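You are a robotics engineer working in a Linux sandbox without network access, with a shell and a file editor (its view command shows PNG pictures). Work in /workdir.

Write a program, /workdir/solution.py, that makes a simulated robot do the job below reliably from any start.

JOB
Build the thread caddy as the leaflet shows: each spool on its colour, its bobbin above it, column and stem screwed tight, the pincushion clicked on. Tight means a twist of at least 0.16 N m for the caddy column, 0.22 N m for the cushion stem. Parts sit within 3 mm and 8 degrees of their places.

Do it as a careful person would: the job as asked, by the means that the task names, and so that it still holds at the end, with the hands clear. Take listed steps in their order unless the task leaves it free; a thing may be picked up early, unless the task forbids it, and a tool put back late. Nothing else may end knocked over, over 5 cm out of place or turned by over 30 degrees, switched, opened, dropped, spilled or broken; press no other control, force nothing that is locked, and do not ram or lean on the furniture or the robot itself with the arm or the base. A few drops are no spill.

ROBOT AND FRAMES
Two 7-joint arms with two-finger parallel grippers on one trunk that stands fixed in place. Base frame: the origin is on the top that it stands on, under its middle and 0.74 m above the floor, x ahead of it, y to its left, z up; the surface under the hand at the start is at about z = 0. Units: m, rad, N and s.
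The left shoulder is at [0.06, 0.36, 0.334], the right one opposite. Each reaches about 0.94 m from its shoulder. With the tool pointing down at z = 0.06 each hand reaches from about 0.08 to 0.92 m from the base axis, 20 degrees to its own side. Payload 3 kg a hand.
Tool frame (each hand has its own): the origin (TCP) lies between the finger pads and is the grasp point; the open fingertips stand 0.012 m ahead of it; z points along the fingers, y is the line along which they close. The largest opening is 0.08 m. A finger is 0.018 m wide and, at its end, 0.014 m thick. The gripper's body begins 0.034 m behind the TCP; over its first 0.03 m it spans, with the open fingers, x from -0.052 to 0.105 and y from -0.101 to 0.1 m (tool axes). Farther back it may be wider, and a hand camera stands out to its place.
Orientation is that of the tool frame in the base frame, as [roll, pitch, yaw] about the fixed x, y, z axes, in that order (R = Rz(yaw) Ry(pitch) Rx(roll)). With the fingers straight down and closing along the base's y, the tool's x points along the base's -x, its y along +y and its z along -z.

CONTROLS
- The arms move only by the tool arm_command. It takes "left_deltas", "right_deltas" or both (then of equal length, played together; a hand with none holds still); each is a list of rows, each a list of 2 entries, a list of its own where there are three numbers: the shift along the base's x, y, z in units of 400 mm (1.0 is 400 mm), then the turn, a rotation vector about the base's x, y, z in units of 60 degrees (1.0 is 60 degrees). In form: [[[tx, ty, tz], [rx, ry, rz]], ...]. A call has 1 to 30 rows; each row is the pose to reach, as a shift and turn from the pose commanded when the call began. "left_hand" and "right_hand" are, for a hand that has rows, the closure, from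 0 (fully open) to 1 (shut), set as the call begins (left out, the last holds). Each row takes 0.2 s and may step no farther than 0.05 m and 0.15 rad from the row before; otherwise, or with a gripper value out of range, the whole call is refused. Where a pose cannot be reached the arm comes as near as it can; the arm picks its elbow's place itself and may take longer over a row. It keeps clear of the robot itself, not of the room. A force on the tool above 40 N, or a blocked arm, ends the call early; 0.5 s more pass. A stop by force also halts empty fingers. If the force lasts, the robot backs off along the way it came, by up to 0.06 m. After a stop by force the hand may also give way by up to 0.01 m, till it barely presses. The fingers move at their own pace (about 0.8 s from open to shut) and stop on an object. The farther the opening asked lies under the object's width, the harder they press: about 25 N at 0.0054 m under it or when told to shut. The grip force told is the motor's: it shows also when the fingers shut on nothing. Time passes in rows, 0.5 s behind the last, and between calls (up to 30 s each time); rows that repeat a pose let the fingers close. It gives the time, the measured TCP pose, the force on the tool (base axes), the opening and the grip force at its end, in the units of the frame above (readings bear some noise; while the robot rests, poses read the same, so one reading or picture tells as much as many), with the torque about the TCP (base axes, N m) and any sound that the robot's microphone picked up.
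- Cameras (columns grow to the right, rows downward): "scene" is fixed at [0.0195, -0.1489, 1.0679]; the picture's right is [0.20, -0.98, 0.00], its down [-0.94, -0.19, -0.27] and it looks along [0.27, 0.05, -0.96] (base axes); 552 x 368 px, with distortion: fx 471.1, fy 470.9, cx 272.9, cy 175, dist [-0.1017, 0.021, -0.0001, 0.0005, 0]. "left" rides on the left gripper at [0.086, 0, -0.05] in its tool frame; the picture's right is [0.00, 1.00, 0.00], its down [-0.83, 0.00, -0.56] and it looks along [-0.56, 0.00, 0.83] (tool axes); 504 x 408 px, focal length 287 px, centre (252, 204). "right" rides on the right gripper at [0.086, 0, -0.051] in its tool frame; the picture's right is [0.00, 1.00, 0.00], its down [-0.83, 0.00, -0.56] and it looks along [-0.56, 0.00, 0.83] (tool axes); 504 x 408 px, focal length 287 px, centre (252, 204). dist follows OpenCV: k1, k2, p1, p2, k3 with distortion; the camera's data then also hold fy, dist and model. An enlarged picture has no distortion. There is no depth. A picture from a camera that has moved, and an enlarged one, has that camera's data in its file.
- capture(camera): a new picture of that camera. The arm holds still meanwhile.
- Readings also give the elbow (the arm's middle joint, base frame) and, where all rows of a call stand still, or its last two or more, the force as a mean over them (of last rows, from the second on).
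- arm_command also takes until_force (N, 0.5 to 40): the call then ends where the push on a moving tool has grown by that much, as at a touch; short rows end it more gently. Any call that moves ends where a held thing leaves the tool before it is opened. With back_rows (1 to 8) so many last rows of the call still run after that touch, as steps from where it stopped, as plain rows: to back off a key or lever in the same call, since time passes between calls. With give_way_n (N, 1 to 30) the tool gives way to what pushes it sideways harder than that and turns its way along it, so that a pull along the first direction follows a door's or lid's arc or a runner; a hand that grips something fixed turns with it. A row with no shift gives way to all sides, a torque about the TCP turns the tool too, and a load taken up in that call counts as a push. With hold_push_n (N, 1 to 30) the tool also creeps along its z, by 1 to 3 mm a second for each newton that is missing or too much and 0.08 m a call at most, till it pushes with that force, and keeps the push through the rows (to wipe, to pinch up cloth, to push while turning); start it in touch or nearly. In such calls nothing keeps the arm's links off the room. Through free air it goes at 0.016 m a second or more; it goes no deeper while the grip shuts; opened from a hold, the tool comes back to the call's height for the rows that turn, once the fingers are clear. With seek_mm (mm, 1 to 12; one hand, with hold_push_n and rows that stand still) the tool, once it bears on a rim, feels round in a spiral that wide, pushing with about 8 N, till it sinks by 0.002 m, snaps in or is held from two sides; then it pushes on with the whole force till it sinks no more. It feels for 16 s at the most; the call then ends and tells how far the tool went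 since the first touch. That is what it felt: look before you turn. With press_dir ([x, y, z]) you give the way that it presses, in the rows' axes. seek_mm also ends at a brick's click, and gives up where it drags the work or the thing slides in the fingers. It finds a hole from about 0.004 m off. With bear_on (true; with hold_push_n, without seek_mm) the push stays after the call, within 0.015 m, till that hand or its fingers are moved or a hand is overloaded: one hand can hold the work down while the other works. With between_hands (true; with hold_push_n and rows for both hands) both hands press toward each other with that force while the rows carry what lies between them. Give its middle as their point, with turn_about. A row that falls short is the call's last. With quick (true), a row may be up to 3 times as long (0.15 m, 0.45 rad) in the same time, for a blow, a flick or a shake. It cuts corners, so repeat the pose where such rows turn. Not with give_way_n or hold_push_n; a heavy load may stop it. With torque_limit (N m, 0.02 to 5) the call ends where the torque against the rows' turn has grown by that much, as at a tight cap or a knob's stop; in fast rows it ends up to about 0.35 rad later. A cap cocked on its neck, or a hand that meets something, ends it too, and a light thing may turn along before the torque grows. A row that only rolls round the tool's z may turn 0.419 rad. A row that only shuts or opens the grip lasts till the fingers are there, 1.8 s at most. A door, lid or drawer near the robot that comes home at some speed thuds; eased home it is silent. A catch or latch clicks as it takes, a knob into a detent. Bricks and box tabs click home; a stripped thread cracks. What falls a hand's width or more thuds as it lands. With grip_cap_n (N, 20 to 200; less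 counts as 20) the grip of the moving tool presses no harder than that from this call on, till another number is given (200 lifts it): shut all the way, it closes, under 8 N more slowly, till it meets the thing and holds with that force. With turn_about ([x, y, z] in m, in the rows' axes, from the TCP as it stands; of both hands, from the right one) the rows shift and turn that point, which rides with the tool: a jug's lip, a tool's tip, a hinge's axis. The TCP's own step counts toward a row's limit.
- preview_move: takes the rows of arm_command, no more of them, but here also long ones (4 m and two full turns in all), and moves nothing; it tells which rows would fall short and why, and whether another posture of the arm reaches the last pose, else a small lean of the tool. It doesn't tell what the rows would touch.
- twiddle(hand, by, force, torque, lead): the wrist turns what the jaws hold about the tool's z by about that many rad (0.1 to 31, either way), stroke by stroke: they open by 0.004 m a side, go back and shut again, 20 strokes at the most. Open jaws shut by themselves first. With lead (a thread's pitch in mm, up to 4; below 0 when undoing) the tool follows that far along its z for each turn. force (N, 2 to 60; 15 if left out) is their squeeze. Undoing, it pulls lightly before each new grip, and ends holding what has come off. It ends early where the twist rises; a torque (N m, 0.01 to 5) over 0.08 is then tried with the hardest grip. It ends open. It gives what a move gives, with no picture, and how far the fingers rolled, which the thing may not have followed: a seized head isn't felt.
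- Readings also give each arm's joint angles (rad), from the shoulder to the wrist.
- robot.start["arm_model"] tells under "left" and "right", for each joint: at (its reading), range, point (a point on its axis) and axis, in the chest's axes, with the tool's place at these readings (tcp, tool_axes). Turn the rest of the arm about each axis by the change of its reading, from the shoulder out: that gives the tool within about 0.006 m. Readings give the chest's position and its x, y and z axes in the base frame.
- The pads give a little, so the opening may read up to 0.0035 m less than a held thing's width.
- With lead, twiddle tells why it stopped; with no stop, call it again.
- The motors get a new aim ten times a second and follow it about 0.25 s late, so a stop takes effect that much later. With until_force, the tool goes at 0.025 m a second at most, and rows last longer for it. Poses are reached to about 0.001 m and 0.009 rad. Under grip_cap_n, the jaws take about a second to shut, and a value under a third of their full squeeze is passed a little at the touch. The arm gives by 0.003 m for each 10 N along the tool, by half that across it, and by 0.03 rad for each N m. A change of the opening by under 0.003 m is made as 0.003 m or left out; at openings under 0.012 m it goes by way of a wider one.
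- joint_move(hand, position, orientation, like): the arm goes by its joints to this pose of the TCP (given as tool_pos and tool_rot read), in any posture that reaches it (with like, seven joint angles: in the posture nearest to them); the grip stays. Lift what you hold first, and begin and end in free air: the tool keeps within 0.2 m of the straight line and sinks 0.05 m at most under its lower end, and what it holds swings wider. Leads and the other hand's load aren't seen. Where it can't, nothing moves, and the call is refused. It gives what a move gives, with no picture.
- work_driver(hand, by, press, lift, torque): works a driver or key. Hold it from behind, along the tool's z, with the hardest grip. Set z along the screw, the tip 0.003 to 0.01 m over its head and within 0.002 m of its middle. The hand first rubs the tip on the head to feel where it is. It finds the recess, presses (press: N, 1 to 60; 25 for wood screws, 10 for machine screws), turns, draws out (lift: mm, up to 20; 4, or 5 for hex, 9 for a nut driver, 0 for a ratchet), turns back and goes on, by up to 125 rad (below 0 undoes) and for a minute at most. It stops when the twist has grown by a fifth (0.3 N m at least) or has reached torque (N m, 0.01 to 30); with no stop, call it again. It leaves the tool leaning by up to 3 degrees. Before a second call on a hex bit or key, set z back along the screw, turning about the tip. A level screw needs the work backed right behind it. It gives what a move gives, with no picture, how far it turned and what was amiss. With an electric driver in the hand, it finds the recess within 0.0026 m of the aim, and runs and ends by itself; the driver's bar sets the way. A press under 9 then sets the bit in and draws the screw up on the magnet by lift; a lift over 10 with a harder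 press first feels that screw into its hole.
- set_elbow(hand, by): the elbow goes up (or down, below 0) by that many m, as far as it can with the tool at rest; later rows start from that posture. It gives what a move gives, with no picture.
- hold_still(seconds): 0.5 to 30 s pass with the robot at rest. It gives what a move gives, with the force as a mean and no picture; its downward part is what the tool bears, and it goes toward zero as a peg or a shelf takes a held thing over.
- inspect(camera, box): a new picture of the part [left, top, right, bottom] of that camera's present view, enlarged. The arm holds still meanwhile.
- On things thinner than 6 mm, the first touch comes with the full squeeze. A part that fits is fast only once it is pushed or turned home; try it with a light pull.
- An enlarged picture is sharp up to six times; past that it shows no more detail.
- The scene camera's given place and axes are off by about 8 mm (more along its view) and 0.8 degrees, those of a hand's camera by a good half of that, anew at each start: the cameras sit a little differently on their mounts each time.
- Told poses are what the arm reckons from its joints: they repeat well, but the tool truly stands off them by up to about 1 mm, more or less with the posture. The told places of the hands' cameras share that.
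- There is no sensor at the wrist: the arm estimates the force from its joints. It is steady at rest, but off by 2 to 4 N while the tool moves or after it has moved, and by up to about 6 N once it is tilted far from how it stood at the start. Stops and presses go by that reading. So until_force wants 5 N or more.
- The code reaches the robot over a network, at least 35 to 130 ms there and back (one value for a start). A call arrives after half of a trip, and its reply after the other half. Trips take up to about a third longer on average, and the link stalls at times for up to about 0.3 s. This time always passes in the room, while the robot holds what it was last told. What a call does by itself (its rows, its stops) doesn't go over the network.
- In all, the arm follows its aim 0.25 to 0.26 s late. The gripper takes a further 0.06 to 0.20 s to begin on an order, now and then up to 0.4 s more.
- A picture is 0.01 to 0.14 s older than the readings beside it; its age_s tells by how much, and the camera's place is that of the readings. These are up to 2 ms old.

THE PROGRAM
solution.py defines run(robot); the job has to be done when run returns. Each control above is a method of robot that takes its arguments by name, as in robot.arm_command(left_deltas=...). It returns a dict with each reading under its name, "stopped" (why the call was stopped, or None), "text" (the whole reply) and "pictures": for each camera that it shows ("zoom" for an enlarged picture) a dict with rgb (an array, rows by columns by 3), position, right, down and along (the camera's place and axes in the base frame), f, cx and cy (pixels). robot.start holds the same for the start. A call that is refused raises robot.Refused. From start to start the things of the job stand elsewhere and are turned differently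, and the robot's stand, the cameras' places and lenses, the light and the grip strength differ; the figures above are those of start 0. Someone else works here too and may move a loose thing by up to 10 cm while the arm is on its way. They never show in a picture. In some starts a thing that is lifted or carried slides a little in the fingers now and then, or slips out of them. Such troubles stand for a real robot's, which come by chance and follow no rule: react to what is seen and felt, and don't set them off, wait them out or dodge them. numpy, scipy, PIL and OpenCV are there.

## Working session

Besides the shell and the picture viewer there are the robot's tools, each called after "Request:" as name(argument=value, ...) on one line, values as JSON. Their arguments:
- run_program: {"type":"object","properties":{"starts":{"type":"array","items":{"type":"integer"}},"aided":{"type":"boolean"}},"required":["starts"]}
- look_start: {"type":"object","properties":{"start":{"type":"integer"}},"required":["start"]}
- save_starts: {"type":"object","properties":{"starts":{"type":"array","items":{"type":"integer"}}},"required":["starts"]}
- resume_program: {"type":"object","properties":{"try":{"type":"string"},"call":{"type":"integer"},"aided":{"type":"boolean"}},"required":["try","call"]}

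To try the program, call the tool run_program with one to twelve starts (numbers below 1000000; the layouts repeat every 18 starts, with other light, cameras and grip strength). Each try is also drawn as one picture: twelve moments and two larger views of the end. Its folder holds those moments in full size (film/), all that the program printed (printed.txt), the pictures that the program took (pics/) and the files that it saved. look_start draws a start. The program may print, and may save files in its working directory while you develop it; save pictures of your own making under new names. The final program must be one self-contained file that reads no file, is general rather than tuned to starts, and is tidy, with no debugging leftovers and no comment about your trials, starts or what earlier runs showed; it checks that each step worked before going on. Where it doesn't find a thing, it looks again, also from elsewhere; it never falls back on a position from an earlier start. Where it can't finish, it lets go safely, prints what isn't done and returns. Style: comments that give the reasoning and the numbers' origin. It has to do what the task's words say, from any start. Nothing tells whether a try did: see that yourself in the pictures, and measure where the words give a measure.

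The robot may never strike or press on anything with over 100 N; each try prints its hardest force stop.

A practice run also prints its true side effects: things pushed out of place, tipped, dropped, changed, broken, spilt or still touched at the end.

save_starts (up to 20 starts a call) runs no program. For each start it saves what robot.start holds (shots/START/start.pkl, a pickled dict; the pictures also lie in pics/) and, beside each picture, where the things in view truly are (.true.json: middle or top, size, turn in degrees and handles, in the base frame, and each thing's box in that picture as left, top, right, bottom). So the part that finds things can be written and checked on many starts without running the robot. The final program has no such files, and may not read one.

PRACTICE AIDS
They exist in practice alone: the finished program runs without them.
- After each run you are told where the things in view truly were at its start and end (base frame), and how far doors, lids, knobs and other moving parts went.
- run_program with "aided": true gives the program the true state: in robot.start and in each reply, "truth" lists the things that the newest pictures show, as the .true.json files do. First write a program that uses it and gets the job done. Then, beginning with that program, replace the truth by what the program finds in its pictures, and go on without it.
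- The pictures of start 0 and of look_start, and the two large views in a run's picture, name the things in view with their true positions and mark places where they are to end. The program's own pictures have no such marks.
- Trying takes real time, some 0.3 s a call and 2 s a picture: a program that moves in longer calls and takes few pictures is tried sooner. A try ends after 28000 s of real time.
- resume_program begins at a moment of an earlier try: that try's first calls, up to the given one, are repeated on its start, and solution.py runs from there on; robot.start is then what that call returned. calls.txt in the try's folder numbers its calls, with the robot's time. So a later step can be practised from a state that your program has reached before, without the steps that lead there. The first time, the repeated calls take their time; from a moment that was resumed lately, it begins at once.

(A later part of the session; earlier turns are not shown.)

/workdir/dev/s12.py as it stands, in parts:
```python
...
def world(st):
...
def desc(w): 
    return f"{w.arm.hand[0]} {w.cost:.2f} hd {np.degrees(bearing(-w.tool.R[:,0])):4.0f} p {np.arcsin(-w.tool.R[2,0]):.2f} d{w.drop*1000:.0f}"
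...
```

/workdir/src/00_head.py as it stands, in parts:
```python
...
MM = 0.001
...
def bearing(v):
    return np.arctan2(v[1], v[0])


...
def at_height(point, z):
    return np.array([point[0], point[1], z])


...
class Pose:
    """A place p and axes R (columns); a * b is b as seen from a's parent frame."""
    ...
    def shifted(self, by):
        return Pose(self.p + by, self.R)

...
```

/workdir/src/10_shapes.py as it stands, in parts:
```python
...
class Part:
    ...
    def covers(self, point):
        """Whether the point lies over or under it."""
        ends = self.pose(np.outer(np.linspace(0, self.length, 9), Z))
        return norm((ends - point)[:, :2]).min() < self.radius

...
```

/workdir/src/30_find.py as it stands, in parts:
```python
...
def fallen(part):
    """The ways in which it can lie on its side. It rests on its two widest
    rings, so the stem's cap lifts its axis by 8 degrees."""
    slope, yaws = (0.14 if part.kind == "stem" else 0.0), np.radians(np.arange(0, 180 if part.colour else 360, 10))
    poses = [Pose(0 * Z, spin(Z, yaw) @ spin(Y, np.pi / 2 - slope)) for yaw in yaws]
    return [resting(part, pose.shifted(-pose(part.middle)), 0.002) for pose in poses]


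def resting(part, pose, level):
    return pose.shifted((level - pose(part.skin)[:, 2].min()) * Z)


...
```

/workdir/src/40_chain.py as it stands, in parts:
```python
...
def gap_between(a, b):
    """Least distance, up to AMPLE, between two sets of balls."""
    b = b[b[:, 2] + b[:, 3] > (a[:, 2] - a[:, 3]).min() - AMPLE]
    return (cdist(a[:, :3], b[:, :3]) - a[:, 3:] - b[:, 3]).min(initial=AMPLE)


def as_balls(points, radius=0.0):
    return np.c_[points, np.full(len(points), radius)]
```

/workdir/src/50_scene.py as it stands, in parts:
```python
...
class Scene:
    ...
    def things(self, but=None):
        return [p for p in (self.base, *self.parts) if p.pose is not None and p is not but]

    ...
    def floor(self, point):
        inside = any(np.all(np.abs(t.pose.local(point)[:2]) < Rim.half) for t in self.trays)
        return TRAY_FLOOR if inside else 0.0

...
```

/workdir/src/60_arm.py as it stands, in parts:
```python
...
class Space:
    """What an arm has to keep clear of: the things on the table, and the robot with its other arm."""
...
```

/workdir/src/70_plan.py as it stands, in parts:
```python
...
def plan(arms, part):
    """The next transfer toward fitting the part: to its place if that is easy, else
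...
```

View /workdir/tmp/a.png

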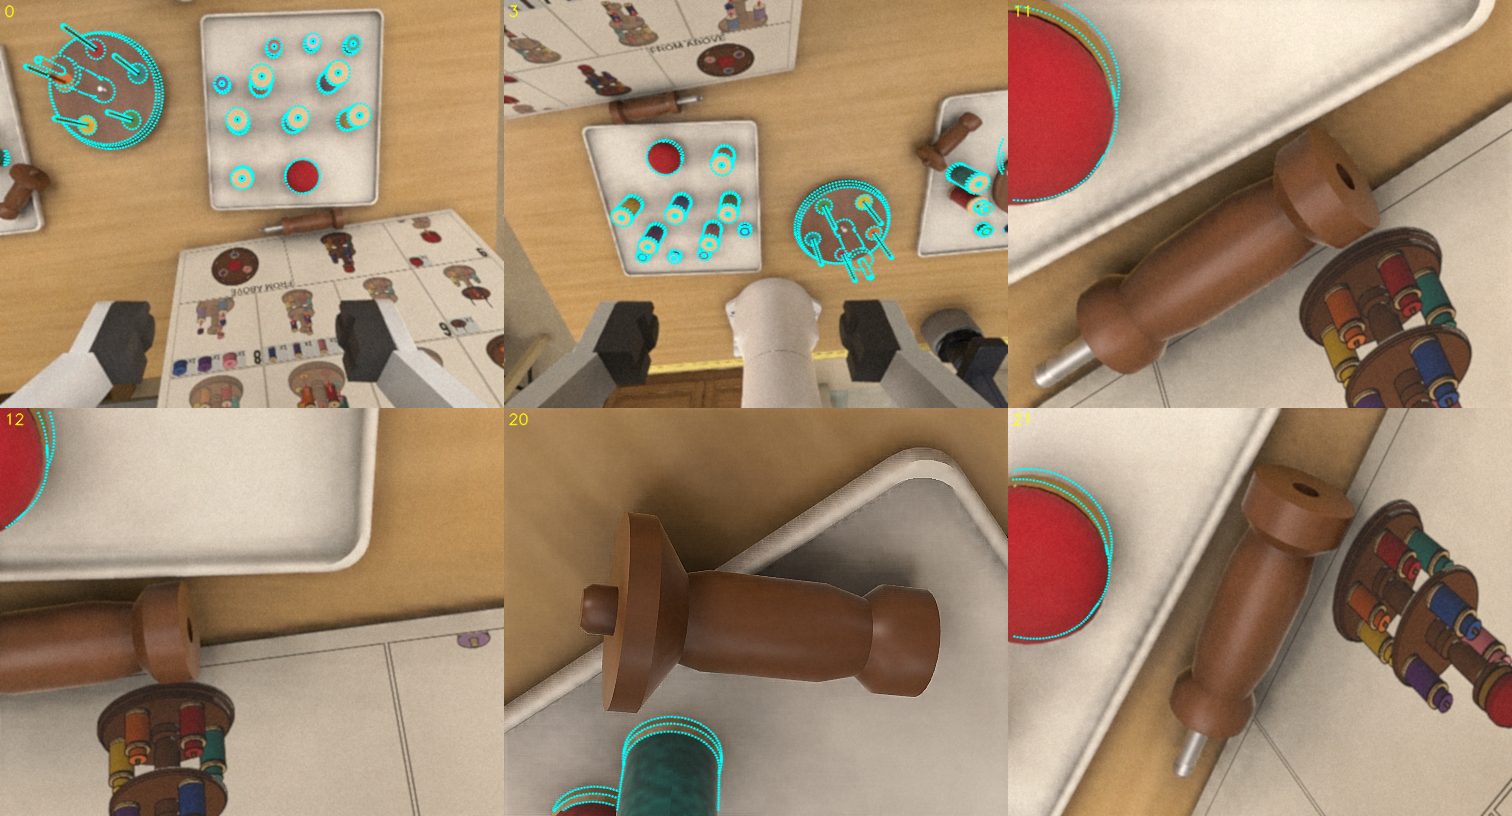

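```bash
cd /workdir/dev; ls ../tmp/scene*; cat > s13.py <<'E'
from s12 import *
# every part toppled near its own place at its turn
def topple(sc,arms,part,rng):
    p0=part.pose.p.copy(); rests=fallen(part)
    balls=np.vstack([sc.balls(part),Space(arms[0]).robot]); balls=balls[balls[:,2]-balls[:,3]<.06]
    for _ in range(300):
        r=rests[rng.integers(len(rests))]
        pose=r.shifted(at_height(p0+rng.normal(size=3)*.025,0)); pose=resting(part,pose,sc.floor(pose(part.middle)))
        if gap_between(as_balls(pose(part.skin)),balls)>2.5*MM and not any(o.covers(pose(part.middle)) for o in sc.things(part)): return pose
    return part.pose
if __name__=='__main__':
  kinds=os.environ.get('KINDS','spool column stem bobbin').split()
  for st in map(int,sys.argv[1:]):
    sc,arms=world(st); print('START',st); t0=time.time()
    for n,part in enumerate(sc.parts):
        if part.pose is not None and part.kind in kinds:
            saved={p:p.pose for p in sc.parts}
            part.pose=topple(sc,arms,part,np.random.default_rng(st*100+n))
            t=time.time(); line=f'{part.name:14}{part.pose(part.middle)[:2]} brg {np.degrees(bearing(part.pose.axis)):4.0f}'
            for k in range(6):
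                T=plan(arms,part)
                if T is None: line+=' FAIL'; break
                line+=f' | {T.part.name if T.part is not part else ""} {desc(T.take)} > {desc(T.put)}'
                if T.spot is None: break
                line+=f' to {T.spot.p[:2]}'; T.part.pose=Pose(T.spot.p,(T.put.tool*T.put.hold).R) if not hasattr(T.put,'place') else T.put.place
            else: line+=' LOOP'
            print(line,f'{time.time()-t:.1f}s',flush=True)
            for p in sc.parts: p.pose=saved[p]
        part.pose=part.home; part.fitted=True
E
export OMP_NUM_THREADS=1; (KINDS="spool column stem" timeout 560 python3 s13.py 0 1 2 3 4 5 > ../tmp/o1.txt 2>&1 &) ; KINDS="spool column stem" timeout 560 python3 s13.py 6 7 8 10 11 14 > ../tmp/o2.txt 2>&1; sleep 5; cat ../tmp/o1.txt ../tmp/o2.txt | cut -c1-250
```

```text
../tmp/scene0.pkl
../tmp/scene10.pkl
../tmp/scene11.pkl
../tmp/scene14.pkl
../tmp/scene16.pkl
../tmp/scene17.pkl
../tmp/scene4.pkl
../tmp/scene6.pkl
../tmp/scene7.pkl
../tmp/scene8.pkl
START 0
column        [0.36 0.17] brg   40 FAIL 0.0s
teal spool    [ 0.36 -0.29] brg   80 | red spool l 0.20 hd  -10 p 0.00 d0 > l 0.45 hd -128 p 0.00 d0 to [ 0.36 -0.07] FAIL 8.4s
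green spool   [0.28 0.02] brg  150 | pink spool r 0.24 hd -150 p 0.00 d0 > r 0.36 hd   39 p 0.00 d0 to [ 0.42 -0.2 ] | blue spool r 0.26 hd  130 p 0.00 d0 > r 0.67 hd  139 p 0.00 d0 to [ 0.37 -0.16] |  r 2.91 hd  150 p -0.65 d0 > r 1.82 hd -155 p 0.9
yellow spool  [0.27 0.27] brg   40 |  l 2.24 hd   40 p -0.87 d0 > l 1.34 hd  145 p 0.70 d0 0.2s
orange spool  [0.33 0.03] brg  160 |  l 2.20 hd  -20 p -0.51 d0 > l 4.58 hd  125 p 1.06 d18 0.3s
red spool     [ 0.25 -0.31] brg  120 | green bobbin l 0.89 hd -160 p 0.00 d0 > l 1.27 hd -133 p 0.00 d0 to [ 0.36 -0.07] | blue bobbin l 1.10 hd  160 p -0.25 d0 > l 1.14 hd  -71 p -0.25 d0 to [0.33 0.07] FAIL 20.9s
stem          [ 0.4 -0.3] brg -120 |  r 4.26 hd -120 p -0.73 d0 > r 1.06 hd -180 p 0.70 d0 to [ 0.37 -0.33] |  l 0.20 hd -100 p 0.00 d0 > l 0.20 hd -145 p 0.00 d0 3.0s
pink spool    [0.24 0.1 ] brg  140 | purple spool r 0.53 hd -100 p 0.25 d0 > r 1.02 hd -132 p 0.25 d0 to [ 0.36 -0.07] |  r 0.98 hd  140 p -0.51 d0 > r 2.20 hd -115 p 1.06 d0 3.1s
purple spool  [0.28 0.16] brg   10 |  r 1.62 hd -170 p -0.51 d0 > r 2.67 hd  125 p 1.06 d0 0.4s
blue spool    [0.32 0.07] brg  160 |  r 1.85 hd  160 p -0.87 d0 > r 1.16 hd -100 p 0.70 d0 to [0.29 0.07] |  l 0.55 hd  -80 p -0.25 d0 > l 1.15 hd -175 p -0.25 d0 3.2s
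START 1
column        [0.47 0.43] brg  -20 FAIL 0.0s
teal spool    [ 0.36 -0.07] brg  160 | stem l 0.20 hd  -60 p 0.00 d0 > l 0.20 hd   39 p 0.00 d0 to [ 0.55 -0.  ] |  r 3.72 hd  160 p 0.51 d0 > r 2.13 hd   76 p -1.06 d0 1.6s
green spool   [0.41 0.27] brg   80 |  l 2.18 hd -100 p -0.51 d0 > l 3.06 hd -174 p 1.06 d9 0.2s
yellow spool  [0.36 0.45] brg   90 | pink spool r 0.20 hd   40 p 0.00 d0 > r 0.28 hd   18 p 0.00 d0 to [0.46 0.05] | purple spool r 0.77 hd -100 p -0.25 d0 > r 0.83 hd   87 p -0.25 d0 to [0.41 0.01] | blue spool r 0.20 hd  -30 p 0.00 d0 > r 0.25 hd  
orange spool  [0.47 0.26] brg  120 |  l 2.22 hd  120 p -0.51 d0 > l 4.57 hd  116 p 1.06 d18 0.3s
red spool     [ 0.35 -0.06] brg   20 FAIL 0.1s
stem          [ 0.4  -0.09] brg   90 |  r 0.93 hd   90 p -0.37 d0 > r 2.95 hd  120 p 1.06 d0 to [0.46 0.05] |  r 0.20 hd  160 p 0.00 d0 > r 0.20 hd  -14 p 0.00 d0 0.7s
pink spool    [0.35 0.32] brg   50 | purple spool r 0.61 hd  100 p 0.25 d0 > r 0.63 hd  167 p 0.25 d0 to [0.46 0.05] | blue spool r 0.20 hd -140 p 0.00 d0 > r 0.39 hd  179 p 0.00 d0 to [0.41 0.01] |  l 1.82 hd   50 p -0.87 d0 > l 1.59 hd -124 p 0.70 
purple spool  [0.35 0.39] brg   20 |  r 1.69 hd -160 p -0.65 d0 > r 2.44 hd  126 p 0.92 d0 0.4s
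blue spool    [0.34 0.34] brg  110 |  l 1.55 hd  -70 p -0.51 d0 > l 5.80 hd  -14 p 1.06 d0 0.6s
START 2
column        [0.42 0.37] brg  140 FAIL 0.0s
teal spool    [ 0.38 -0.19] brg   50 | red spool l 0.20 hd  -30 p 0.00 d0 > l 0.26 hd   41 p 0.00 d0 to [ 0.47 -0.02] FAIL 13.5s
green spool   [0.37 0.21] brg  150 | pink spool r 0.20 hd -130 p 0.00 d0 > r 0.26 hd   41 p 0.00 d0 to [ 0.47 -0.02] | blue spool r 0.27 hd  130 p 0.00 d0 > r 0.38 hd   89 p 0.00 d0 to [ 0.56 -0.05] |  r 1.61 hd  150 p -0.65 d0 > r 1.78 hd -146 p 0.9
yellow spool  [0.34 0.35] brg  160 | blue spool r 0.31 hd   -0 p 0.00 d0 > r 0.33 hd   29 p 0.00 d0 to [ 0.47 -0.02] |  l 2.52 hd  -20 p -0.65 d0 > l 2.02 hd  104 p 0.92 d0 1.4s
orange spool  [0.39 0.21] brg   70 |  l 1.78 hd -110 p -0.65 d0 > l 3.14 hd   84 p 0.92 d9 0.4s
red spool     [ 0.36 -0.16] brg  160 | stem l 0.20 hd -110 p 0.00 d0 > l 0.30 hd   40 p 0.00 d0 to [ 0.56 -0.05] |  l 3.67 hd  -20 p 0.51 d0 > l 4.78 hd -126 p -1.06 d18 8.1s
stem          [ 0.43 -0.1 ] brg  100 FAIL 0.1s
pink spool    [0.31 0.19] brg  110 | blue spool r 0.54 hd  -20 p -0.25 d0 > r 0.71 hd  169 p -0.25 d0 to [ 0.47 -0.02] | purple bobbin r 0.45 hd -170 p 0.00 d0 > r 0.20 hd  144 p 0.00 d0 to [ 0.42 -0.17] |  r 0.89 hd  110 p -0.51 d0 > r 2.20 hd -116 
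purple spool  [0.32 0.35] brg    0 |  r 2.35 hd -180 p -0.51 d0 > r 2.53 hd  124 p 1.06 d0 0.2s
blue spool    [0.35 0.27] brg  150 |  r 1.03 hd  150 p -0.51 d0 > r 3.90 hd    4 p 1.06 d0 0.5s
START 3
column        [0.48 0.39] brg  -40 FAIL 0.0s
teal spool    [ 0.3  -0.14] brg   40 FAIL 6.3s
green spool   [0.37 0.31] brg  130 | pink spool r 0.20 hd -140 p 0.00 d0 > r 0.22 hd   28 p 0.00 d0 to [0.45 0.03] | orange spool l 0.26 hd  -40 p 0.00 d0 > l 0.42 hd -110 p 0.00 d0 to [ 0.4  -0.01] |  r 2.99 hd  130 p 0.51 d0 > r 2.17 hd   13 p -1.0
yellow spool  [0.39 0.4 ] brg   70 |  l 2.48 hd   70 p -0.87 d0 > l 1.33 hd  133 p 0.70 d0 0.1s
orange spool  [0.45 0.26] brg  130 | blue spool r 0.30 hd   90 p 0.00 d0 > r 0.23 hd   19 p 0.00 d0 to [0.45 0.03] | cushion l 0.41 hd   10 p 0.00 d0 > l 0.95 hd   32 p 0.00 d0 to [ 0.53 -0.03] |  l 3.29 hd  -50 p 0.51 d0 > l 2.23 hd -117 p -1.06 d0 
red spool     [ 0.3  -0.12] brg  120 |  r 1.75 hd  120 p -0.65 d0 > r 5.00 hd  -47 p 0.92 d18 0.9s
stem          [ 0.4 -0.1] brg -170 |  l 0.76 hd   10 p 0.37 d0 > l 1.95 hd  -80 p -1.06 d0 to [0.45 0.03] |  r 0.20 hd  160 p 0.00 d0 > r 0.41 hd   93 p 0.00 d0 1.2s
pink spool    [0.36 0.28] brg   50 | purple spool r 0.62 hd  100 p 0.25 d0 > r 0.64 hd  170 p 0.25 d0 to [0.45 0.03] | blue spool r 0.20 hd  180 p 0.00 d0 > r 0.47 hd  179 p 0.00 d0 to [ 0.4  -0.01] |  l 1.81 hd   50 p -0.65 d0 > l 2.23 hd -127 p 0.9
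purple spool  [0.33 0.4 ] brg   80 |  l 1.61 hd   80 p -0.65 d0 > l 1.85 hd  113 p 0.92 d0 0.1s
blue spool    [0.39 0.32] brg  110 |  l 1.25 hd  -70 p -0.51 d0 > l 5.72 hd  -17 p 1.06 d0 0.7s
START 4
column        [0.34 0.59] brg   70 FAIL 0.0s
teal spool    [0.33 0.04] brg  120 | stem r 0.20 hd -130 p 0.00 d0 > r 0.42 hd   48 p 0.00 d0 to [0.51 0.19] FAIL 14.3s
green spool   [0.3  0.45] brg  130 | orange spool l 0.75 hd   -0 p -0.25 d0 > l 0.63 hd   42 p -0.25 d0 to [0.42 0.18] |  r 1.76 hd  130 p 0.51 d0 > r 2.55 hd   -4 p -1.06 d0 2.3s
yellow spool  [0.31 0.58] brg  110 |  l 2.05 hd  110 p -0.87 d0 > l 1.34 hd  146 p 0.70 d0 0.2s
orange spool  [0.36 0.45] brg  160 | pink spool r 2.23 hd  130 p 0.50 d0 > r 1.14 hd -161 p 0.50 d0 to [0.42 0.18] | blue spool l 0.93 hd   10 p -0.50 d0 > l 1.28 hd  -61 p -0.50 d0 to [0.51 0.19] |  l 5.08 hd  160 p -0.65 d0 > l 2.18 hd   86 p 0.92 
red spool     [0.34 0.05] brg   60 FAIL 6.3s
stem          [0.4  0.08] brg -110 |  l 1.21 hd -110 p -0.73 d0 > l 1.06 hd  130 p 0.70 d0 to [0.38 0.  ] |  r 0.20 hd   80 p 0.00 d0 > r 0.20 hd    6 p 0.00 d0 2.7s
pink spool    [0.21 0.45] brg   50 | purple spool l 1.22 hd -100 p 0.50 d0 > l 0.76 hd  130 p 0.50 d0 to [0.38 0.  ] | blue spool l 0.86 hd   50 p -0.50 d0 > l 0.79 hd  -51 p -0.50 d0 to [ 0.43 -0.04] |  l 2.00 hd   50 p -0.87 d0 > l 1.20 hd -150 p 0
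purple spool  [0.22 0.59] brg  170 |  l 1.96 hd  -10 p -0.51 d0 > l 2.20 hd  126 p 1.06 d0 0.3s
blue spool    [0.33 0.48] brg   60 | cushion l 0.80 hd   20 p -0.25 d0 > l 0.53 hd  -23 p -0.25 d0 to [0.38 0.  ] |  l 2.73 hd -120 p 0.51 d0 > l 2.02 hd -110 p -1.06 d0 to [0.28 0.04] |  r 0.53 hd -120 p -0.25 d0 > r 3.30 hd  156 p -0.25 d0 5.9s
START 5
column        [0.43 0.38] brg -120 | blue spool r 0.28 hd   60 p 0.00 d0 > r 0.30 hd   40 p 0.00 d0 to [ 0.46 -0.02] | cushion l 3.02 hd  130 p -0.25 d0 > l 0.77 hd -151 p -0.25 d0 to [ 0.55 -0.02] |  r 1.90 hd -120 p -0.51 d0 > r 2.80 hd -100 p 1.06
teal spool    [ 0.4  -0.12] brg  160 | stem l 0.20 hd   30 p 0.00 d0 > l 0.20 hd   40 p 0.00 d0 to [ 0.55 -0.02] FAIL 12.3s
green spool   [0.38 0.25] brg   30 | orange spool l 0.26 hd  -30 p 0.00 d0 > l 0.24 hd  -90 p 0.00 d0 to [ 0.46 -0.02] | blue spool r 0.28 hd   60 p 0.00 d0 > r 0.32 hd  120 p 0.00 d0 to [0.42 0.03] |  l 1.78 hd   30 p -0.65 d0 > l 1.82 hd -172 p 0.9
START 6
column        [0.39 0.46] brg  -30 FAIL 0.0s
teal spool    [ 0.3  -0.07] brg  110 | stem r 0.20 hd   50 p 0.00 d0 > r 0.20 hd   42 p 0.00 d0 to [0.49 0.04] |  r 2.81 hd  -70 p -0.51 d0 > r 4.52 hd -121 p 1.06 d18 8.0s
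green spool   [0.32 0.3 ] brg   40 | orange spool r 0.25 hd  -30 p 0.00 d0 > r 0.23 hd   81 p 0.00 d0 to [0.49 0.04] | blue spool r 0.56 hd -160 p 0.00 d0 > r 0.25 hd   33 p 0.00 d0 to [0.4  0.08] | purple spool r 1.51 hd  110 p 0.25 d0 > r 1.22 hd  
yellow spool  [0.31 0.46] brg    0 |  l 1.55 hd   -0 p -0.51 d0 > l 3.14 hd  139 p 1.06 d9 0.2s
orange spool  [0.39 0.32] brg   30 | blue spool r 0.39 hd  180 p 0.00 d0 > r 0.23 hd   83 p 0.00 d0 to [0.49 0.04] |  r 2.56 hd   30 p 0.51 d0 > r 3.71 hd  -91 p -1.06 d0 1.6s
red spool     [ 0.21 -0.08] brg   40 |  r 2.87 hd -140 p 0.51 d0 > r 2.16 hd  -40 p -1.06 d0 to [0.49 0.04] |  r 0.57 hd   80 p 0.25 d0 > r 1.15 hd   -1 p 0.25 d0 1.0s
stem          [ 0.36 -0.06] brg  -30 |  l 1.13 hd  -30 p -0.73 d0 > l 1.14 hd  120 p 0.70 d0 to [0.49 0.04] |  r 0.20 hd   40 p 0.00 d0 > r 0.20 hd  -11 p 0.00 d0 1.2s
pink spool    [0.25 0.35] brg   60 | purple spool r 0.75 hd  170 p 0.25 d0 > r 0.53 hd   40 p 0.25 d0 to [0.49 0.04] | blue spool r 0.28 hd  170 p 0.00 d0 > r 0.24 hd  173 p 0.00 d0 to [0.4  0.08] |  l 3.47 hd   60 p -0.87 d0 > l 2.74 hd -141 p 0.70 
purple spool  [0.25 0.38] brg  130 | blue spool r 0.28 hd  170 p 0.00 d0 > r 0.23 hd   53 p 0.00 d0 to [0.49 0.04] |  r 1.40 hd  -50 p -0.51 d0 > r 2.79 hd  129 p 1.06 d0 3.0s
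blue spool    [0.3  0.37] brg  170 |  r 2.87 hd  170 p 0.51 d0 > r 2.95 hd -171 p -1.06 d0 0.6s
START 7
column        [0.32 0.58] brg   30 FAIL 0.0s
teal spool    [0.31 0.1 ] brg   10 FAIL 0.1s
green spool   [0.28 0.46] brg  170 | orange spool r 0.84 hd -120 p -0.25 d0 > r 0.77 hd   32 p -0.25 d0 to [0.4  0.18] | blue spool l 1.25 hd -150 p 0.50 d0 > l 2.18 hd  100 p 0.50 d0 to [0.49 0.19] |  l 2.80 hd  -10 p -0.51 d0 > l 4.13 hd -164 p 1.0
yellow spool  [0.28 0.59] brg  170 | blue spool l 1.24 hd   10 p -0.50 d0 > l 1.62 hd  -60 p -0.50 d0 to [0.4  0.18] |  l 1.58 hd  -10 p -0.65 d0 > l 1.97 hd  136 p 0.92 d0 2.6s
orange spool  [0.33 0.44] brg  110 | pink spool r 2.72 hd  -40 p -0.70 d0 > r 1.78 hd  150 p -0.70 d0 to [0.4  0.18] | blue spool l 1.18 hd -160 p 0.50 d0 > l 2.18 hd  100 p 0.50 d0 to [0.49 0.19] |  l 5.41 hd  -70 p 0.51 d0 > l 2.22 hd -104 p -1.06 
red spool     [0.25 0.09] brg   40 FAIL 1.6s
stem          [0.39 0.09] brg   40 |  r 0.91 hd   40 p -0.51 d0 > r 1.51 hd -130 p 0.92 d0 to [0.36 0.01] |  r 0.20 hd  -30 p 0.00 d0 > r 0.20 hd  136 p 0.00 d0 2.8s
pink spool    [0.22 0.48] brg   60 | purple spool l 1.34 hd   70 p -0.50 d0 > l 0.76 hd  -50 p -0.50 d0 to [0.36 0.01] | blue spool l 1.04 hd   40 p -0.50 d0 > l 0.79 hd  -50 p -0.50 d0 to [ 0.4  -0.04] |  l 2.85 hd   60 p -0.65 d0 > l 3.23 hd -134 p
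purple spool  [0.25 0.58] brg  160 | blue spool l 1.07 hd   50 p -0.50 d0 > l 0.76 hd  -50 p -0.50 d0 to [0.36 0.01] |  l 1.86 hd  -20 p -0.51 d0 > l 2.21 hd  126 p 1.06 d0 3.3s
blue spool    [0.27 0.51] brg   60 |  l 2.91 hd -120 p 0.51 d0 > l 1.89 hd  -10 p -1.06 d0 to [0.36 0.01] |  r 0.20 hd  120 p 0.00 d0 > r 4.47 hd  156 p 0.00 d18 16.1s
START 8
column        [0.42 0.43] brg   20 FAIL 0.0s
teal spool    [ 0.31 -0.02] brg   80 FAIL 0.1s
green spool   [0.32 0.27] brg    0 | orange spool r 0.25 hd  -30 p 0.00 d0 > r 0.25 hd   20 p 0.00 d0 to [0.43 0.04] |  r 3.02 hd   -0 p -0.87 d0 > r 1.34 hd -151 p 0.70 d0 1.6s
yellow spool  [0.34 0.42] brg  150 | blue spool r 0.32 hd  170 p 0.00 d0 > r 0.25 hd   20 p 0.00 d0 to [0.43 0.04] | cushion l 1.24 hd   30 p 0.00 d0 > l 0.70 hd -148 p 0.00 d0 to [ 0.52 -0.01] |  l 1.43 hd  -30 p -0.65 d0 > l 2.38 hd  149 p 0.92 d0 
orange spool  [0.4  0.28] brg  150 | blue spool r 0.32 hd  170 p 0.00 d0 > r 0.27 hd   20 p 0.00 d0 to [0.43 0.04] |  r 1.79 hd  150 p -0.51 d0 > r 5.56 hd  119 p 1.06 d18 1.2s
red spool     [ 0.26 -0.09] brg    0 | stem r 0.20 hd   40 p 0.00 d0 > r 0.20 hd   43 p 0.00 d0 to [ 0.52 -0.01] |  r 3.97 hd -180 p 0.51 d0 > r 3.13 hd  149 p -1.06 d0 8.0s
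stem          [ 0.39 -0.09] brg   60 |  r 1.83 hd   60 p -0.93 d0 > r 0.77 hd   40 p 0.50 d0 to [ 0.52 -0.01] |  r 0.20 hd   40 p 0.00 d0 > r 0.20 hd  119 p 0.00 d0 1.3s
pink spool    [0.29 0.34] brg   70 | purple spool r 0.73 hd  -90 p 0.00 d0 > r 0.22 hd  170 p 0.00 d0 to [0.43 0.04] | blue spool r 0.20 hd -160 p 0.00 d0 > r 0.27 hd   90 p 0.00 d0 to [ 0.52 -0.01] | cushion l 0.76 hd   -0 p 0.00 d0 > l 0.21 hd  132
purple spool  [0.3  0.41] brg   90 | blue spool r 0.20 hd -160 p 0.00 d0 > r 0.22 hd  170 p 0.00 d0 to [0.43 0.04] |  r 1.80 hd   90 p 0.51 d0 > r 2.83 hd  -51 p -1.06 d0 3.6s
blue spool    [0.31 0.36] brg  110 | cushion l 0.76 hd   -0 p 0.00 d0 > l 0.24 hd   62 p 0.00 d0 to [ 0.52 -0.01] |  r 1.32 hd  -70 p -0.65 d0 > r 3.92 hd   19 p 0.92 d0 5.5s
START 10
column        [0.41 0.53] brg   50 FAIL 0.0s
teal spool    [0.34 0.01] brg  160 | stem r 0.20 hd   30 p 0.00 d0 > r 0.21 hd   41 p 0.00 d0 to [0.52 0.11] FAIL 14.7s
green spool   [0.38 0.38] brg  150 | pink spool r 1.10 hd  -90 p -0.25 d0 > r 0.58 hd   40 p -0.25 d0 to [0.43 0.12] | blue spool l 1.08 hd   20 p -0.25 d0 > l 0.81 hd -150 p -0.25 d0 to [0.52 0.11] |  l 5.92 hd  150 p -0.65 d0 > l 1.83 hd -172 p 0.9
yellow spool  [0.37 0.56] brg  110 | purple spool l 1.85 hd   30 p -0.50 d0 > l 0.85 hd   30 p -0.50 d0 to [0.43 0.12] | blue spool l 0.93 hd   10 p -0.25 d0 > l 0.81 hd -150 p -0.25 d0 to [0.52 0.11] |  l 5.32 hd  110 p -0.87 d0 > l 1.67 hd  118 p 0
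orange spool  [0.42 0.4 ] brg  130 | blue spool l 0.97 hd   10 p -0.25 d0 > l 0.63 hd   30 p -0.25 d0 to [0.43 0.12] | cushion l 0.56 hd   20 p 0.00 d0 > l 0.78 hd   39 p 0.00 d0 to [0.52 0.11] |  l 2.55 hd  130 p -0.65 d0 > l 3.55 hd   68 p 0.92 d0 
red spool     [0.28 0.02] brg   10 | stem r 0.20 hd   30 p 0.00 d0 > r 0.21 hd   41 p 0.00 d0 to [0.52 0.11] |  r 1.91 hd -170 p 0.51 d0 > r 4.85 hd -152 p -1.06 d9 2.6s
stem          [0.38 0.06] brg   70 FAIL 0.1s
pink spool    [0.27 0.42] brg   20 | purple spool l 1.28 hd   20 p -0.50 d0 > l 0.76 hd  -50 p -0.50 d0 to [ 0.37 -0.  ] | blue spool l 0.89 hd   20 p -0.25 d0 > l 0.56 hd  -40 p -0.25 d0 to [0.28 0.  ] | purple bobbin l 2.68 hd  110 p -0.25 d0 > l 0
purple spool  [0.28 0.49] brg  100 | pink bobbin l 3.41 hd   -0 p -0.50 d0 > l 0.82 hd  -41 p -0.50 d0 to [ 0.37 -0.  ] |  l 1.84 hd  100 p -0.65 d0 > l 1.86 hd  118 p 0.92 d0 2.2s
blue spool    [0.33 0.48] brg  100 |  l 1.87 hd  100 p -0.87 d0 > l 1.06 hd  130 p 0.70 d0 to [ 0.37 -0.  ] |  r 0.53 hd -130 p -0.25 d0 > r 1.20 hd  168 p -0.25 d0 2.8s
START 11
column        [0.4  0.48] brg   30 FAIL 0.0s
teal spool    [ 0.35 -0.02] brg  160 | stem r 0.20 hd -140 p 0.00 d0 > r 0.20 hd   40 p 0.00 d0 to [0.52 0.06] FAIL 7.6s
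green spool   [0.35 0.32] brg  100 |  r 3.23 hd  100 p 0.51 d0 > r 2.16 hd   31 p -1.06 d0 0.4s
yellow spool  [0.37 0.49] brg   40 |  l 4.38 hd -140 p -0.51 d0 > l 3.38 hd  151 p 1.06 d9 0.2s
orange spool  [0.4  0.34] brg  160 | cushion l 1.09 hd   20 p -0.25 d0 > l 0.78 hd   30 p -0.25 d0 to [0.43 0.1 ] | blue spool r 0.76 hd   90 p 0.25 d0 > r 0.57 hd   81 p 0.25 d0 to [0.52 0.06] |  r 1.07 hd  160 p -0.51 d0 > r 4.34 hd  101 p 1.06 d9 
red spool     [ 0.29 -0.16] brg  170 |  l 1.48 hd  -10 p 0.51 d0 > l 1.93 hd  -40 p -1.06 d0 to [0.52 0.06] |  r 0.56 hd   80 p 0.25 d0 > r 1.14 hd    1 p 0.25 d0 0.9s
stem          [0.43 0.01] brg   70 |  r 0.97 hd   70 p -0.51 d0 > r 2.07 hd  110 p 0.92 d0 to [0.43 0.1 ] |  r 0.20 hd  160 p 0.00 d0 > r 0.20 hd  141 p 0.00 d0 0.9s
pink spool    [0.29 0.37] brg  140 | blue spool r 0.57 hd  -30 p -0.25 d0 > r 0.59 hd   31 p -0.25 d0 to [0.43 0.1 ] | cushion l 0.69 hd   10 p -0.25 d0 > l 0.55 hd  -40 p -0.25 d0 to [ 0.38 -0.06] |  l 1.68 hd  -40 p -0.65 d0 > l 2.40 hd -129 p 0.92
purple spool  [0.27 0.45] brg   30 | blue spool r 0.57 hd  -30 p -0.25 d0 > r 0.59 hd   31 p -0.25 d0 to [0.43 0.1 ] |  l 1.32 hd   30 p -0.65 d0 > l 1.86 hd  121 p 0.92 d0 3.1s
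blue spool    [0.33 0.46] brg    0 |  l 4.70 hd    0 p 0.51 d0 > l 1.91 hd  -80 p -1.06 d0 to [0.43 0.1 ] |  r 0.59 hd   30 p -0.25 d0 > r 1.28 hd -179 p -0.25 d0 1.0s
START 14
column        [0.46 0.41] brg  160 FAIL 0.0s
teal spool    [ 0.4  -0.14] brg  150 |  l 2.27 hd  150 p -0.65 d0 > l 3.55 hd -104 p 0.92 d0 0.5s
green spool   [0.36 0.23] brg   30 | pink spool r 0.22 hd   20 p 0.00 d0 > r 0.20 hd   28 p 0.00 d0 to [0.47 0.01] | blue spool r 0.25 hd  130 p 0.00 d0 > r 0.56 hd   69 p 0.00 d0 to [ 0.42 -0.03] |  l 1.93 hd   30 p -0.65 d0 > l 1.82 hd -174 p 0.92 
yellow spool  [0.41 0.38] brg  160 | blue spool r 0.23 hd -170 p 0.00 d0 > r 0.27 hd   19 p 0.00 d0 to [0.47 0.01] | cushion l 0.88 hd  -40 p 0.00 d0 > l 0.84 hd   32 p 0.00 d0 to [ 0.56 -0.04] |  l 1.37 hd  -20 p -0.65 d0 > l 1.77 hd  136 p 0.92 d0 
orange spool  [0.48 0.23] brg   30 FAIL 0.1s
red spool     [ 0.28 -0.11] brg   60 | green bobbin l 2.92 hd  130 p 0.00 d0 > l 0.32 hd   30 p 0.00 d0 to [0.47 0.01] |  l 1.61 hd -120 p -0.65 d0 > l 4.45 hd   16 p 0.92 d0 2.1s
stem          [ 0.44 -0.15] brg  -80 |  l 0.93 hd  100 p 0.51 d0 > l 1.59 hd  -80 p -0.92 d0 to [0.47 0.01] |  l 0.20 hd  160 p 0.00 d0 > l 0.20 hd -144 p 0.00 d0 0.7s
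pink spool    [0.35 0.29] brg   50 | blue spool r 0.20 hd -150 p 0.00 d0 > r 0.24 hd  169 p 0.00 d0 to [0.47 0.01] |  l 1.98 hd   50 p -0.87 d0 > l 1.59 hd -124 p 0.70 d0 1.6s
purple spool  [0.31 0.39] brg   80 |  l 2.10 hd   80 p -0.87 d0 > l 1.41 hd  116 p 0.70 d0 0.1s
blue spool    [0.4  0.32] brg   80 |  l 2.60 hd -100 p 0.51 d0 > l 3.25 hd -164 p -1.06 d0 0.6s
```

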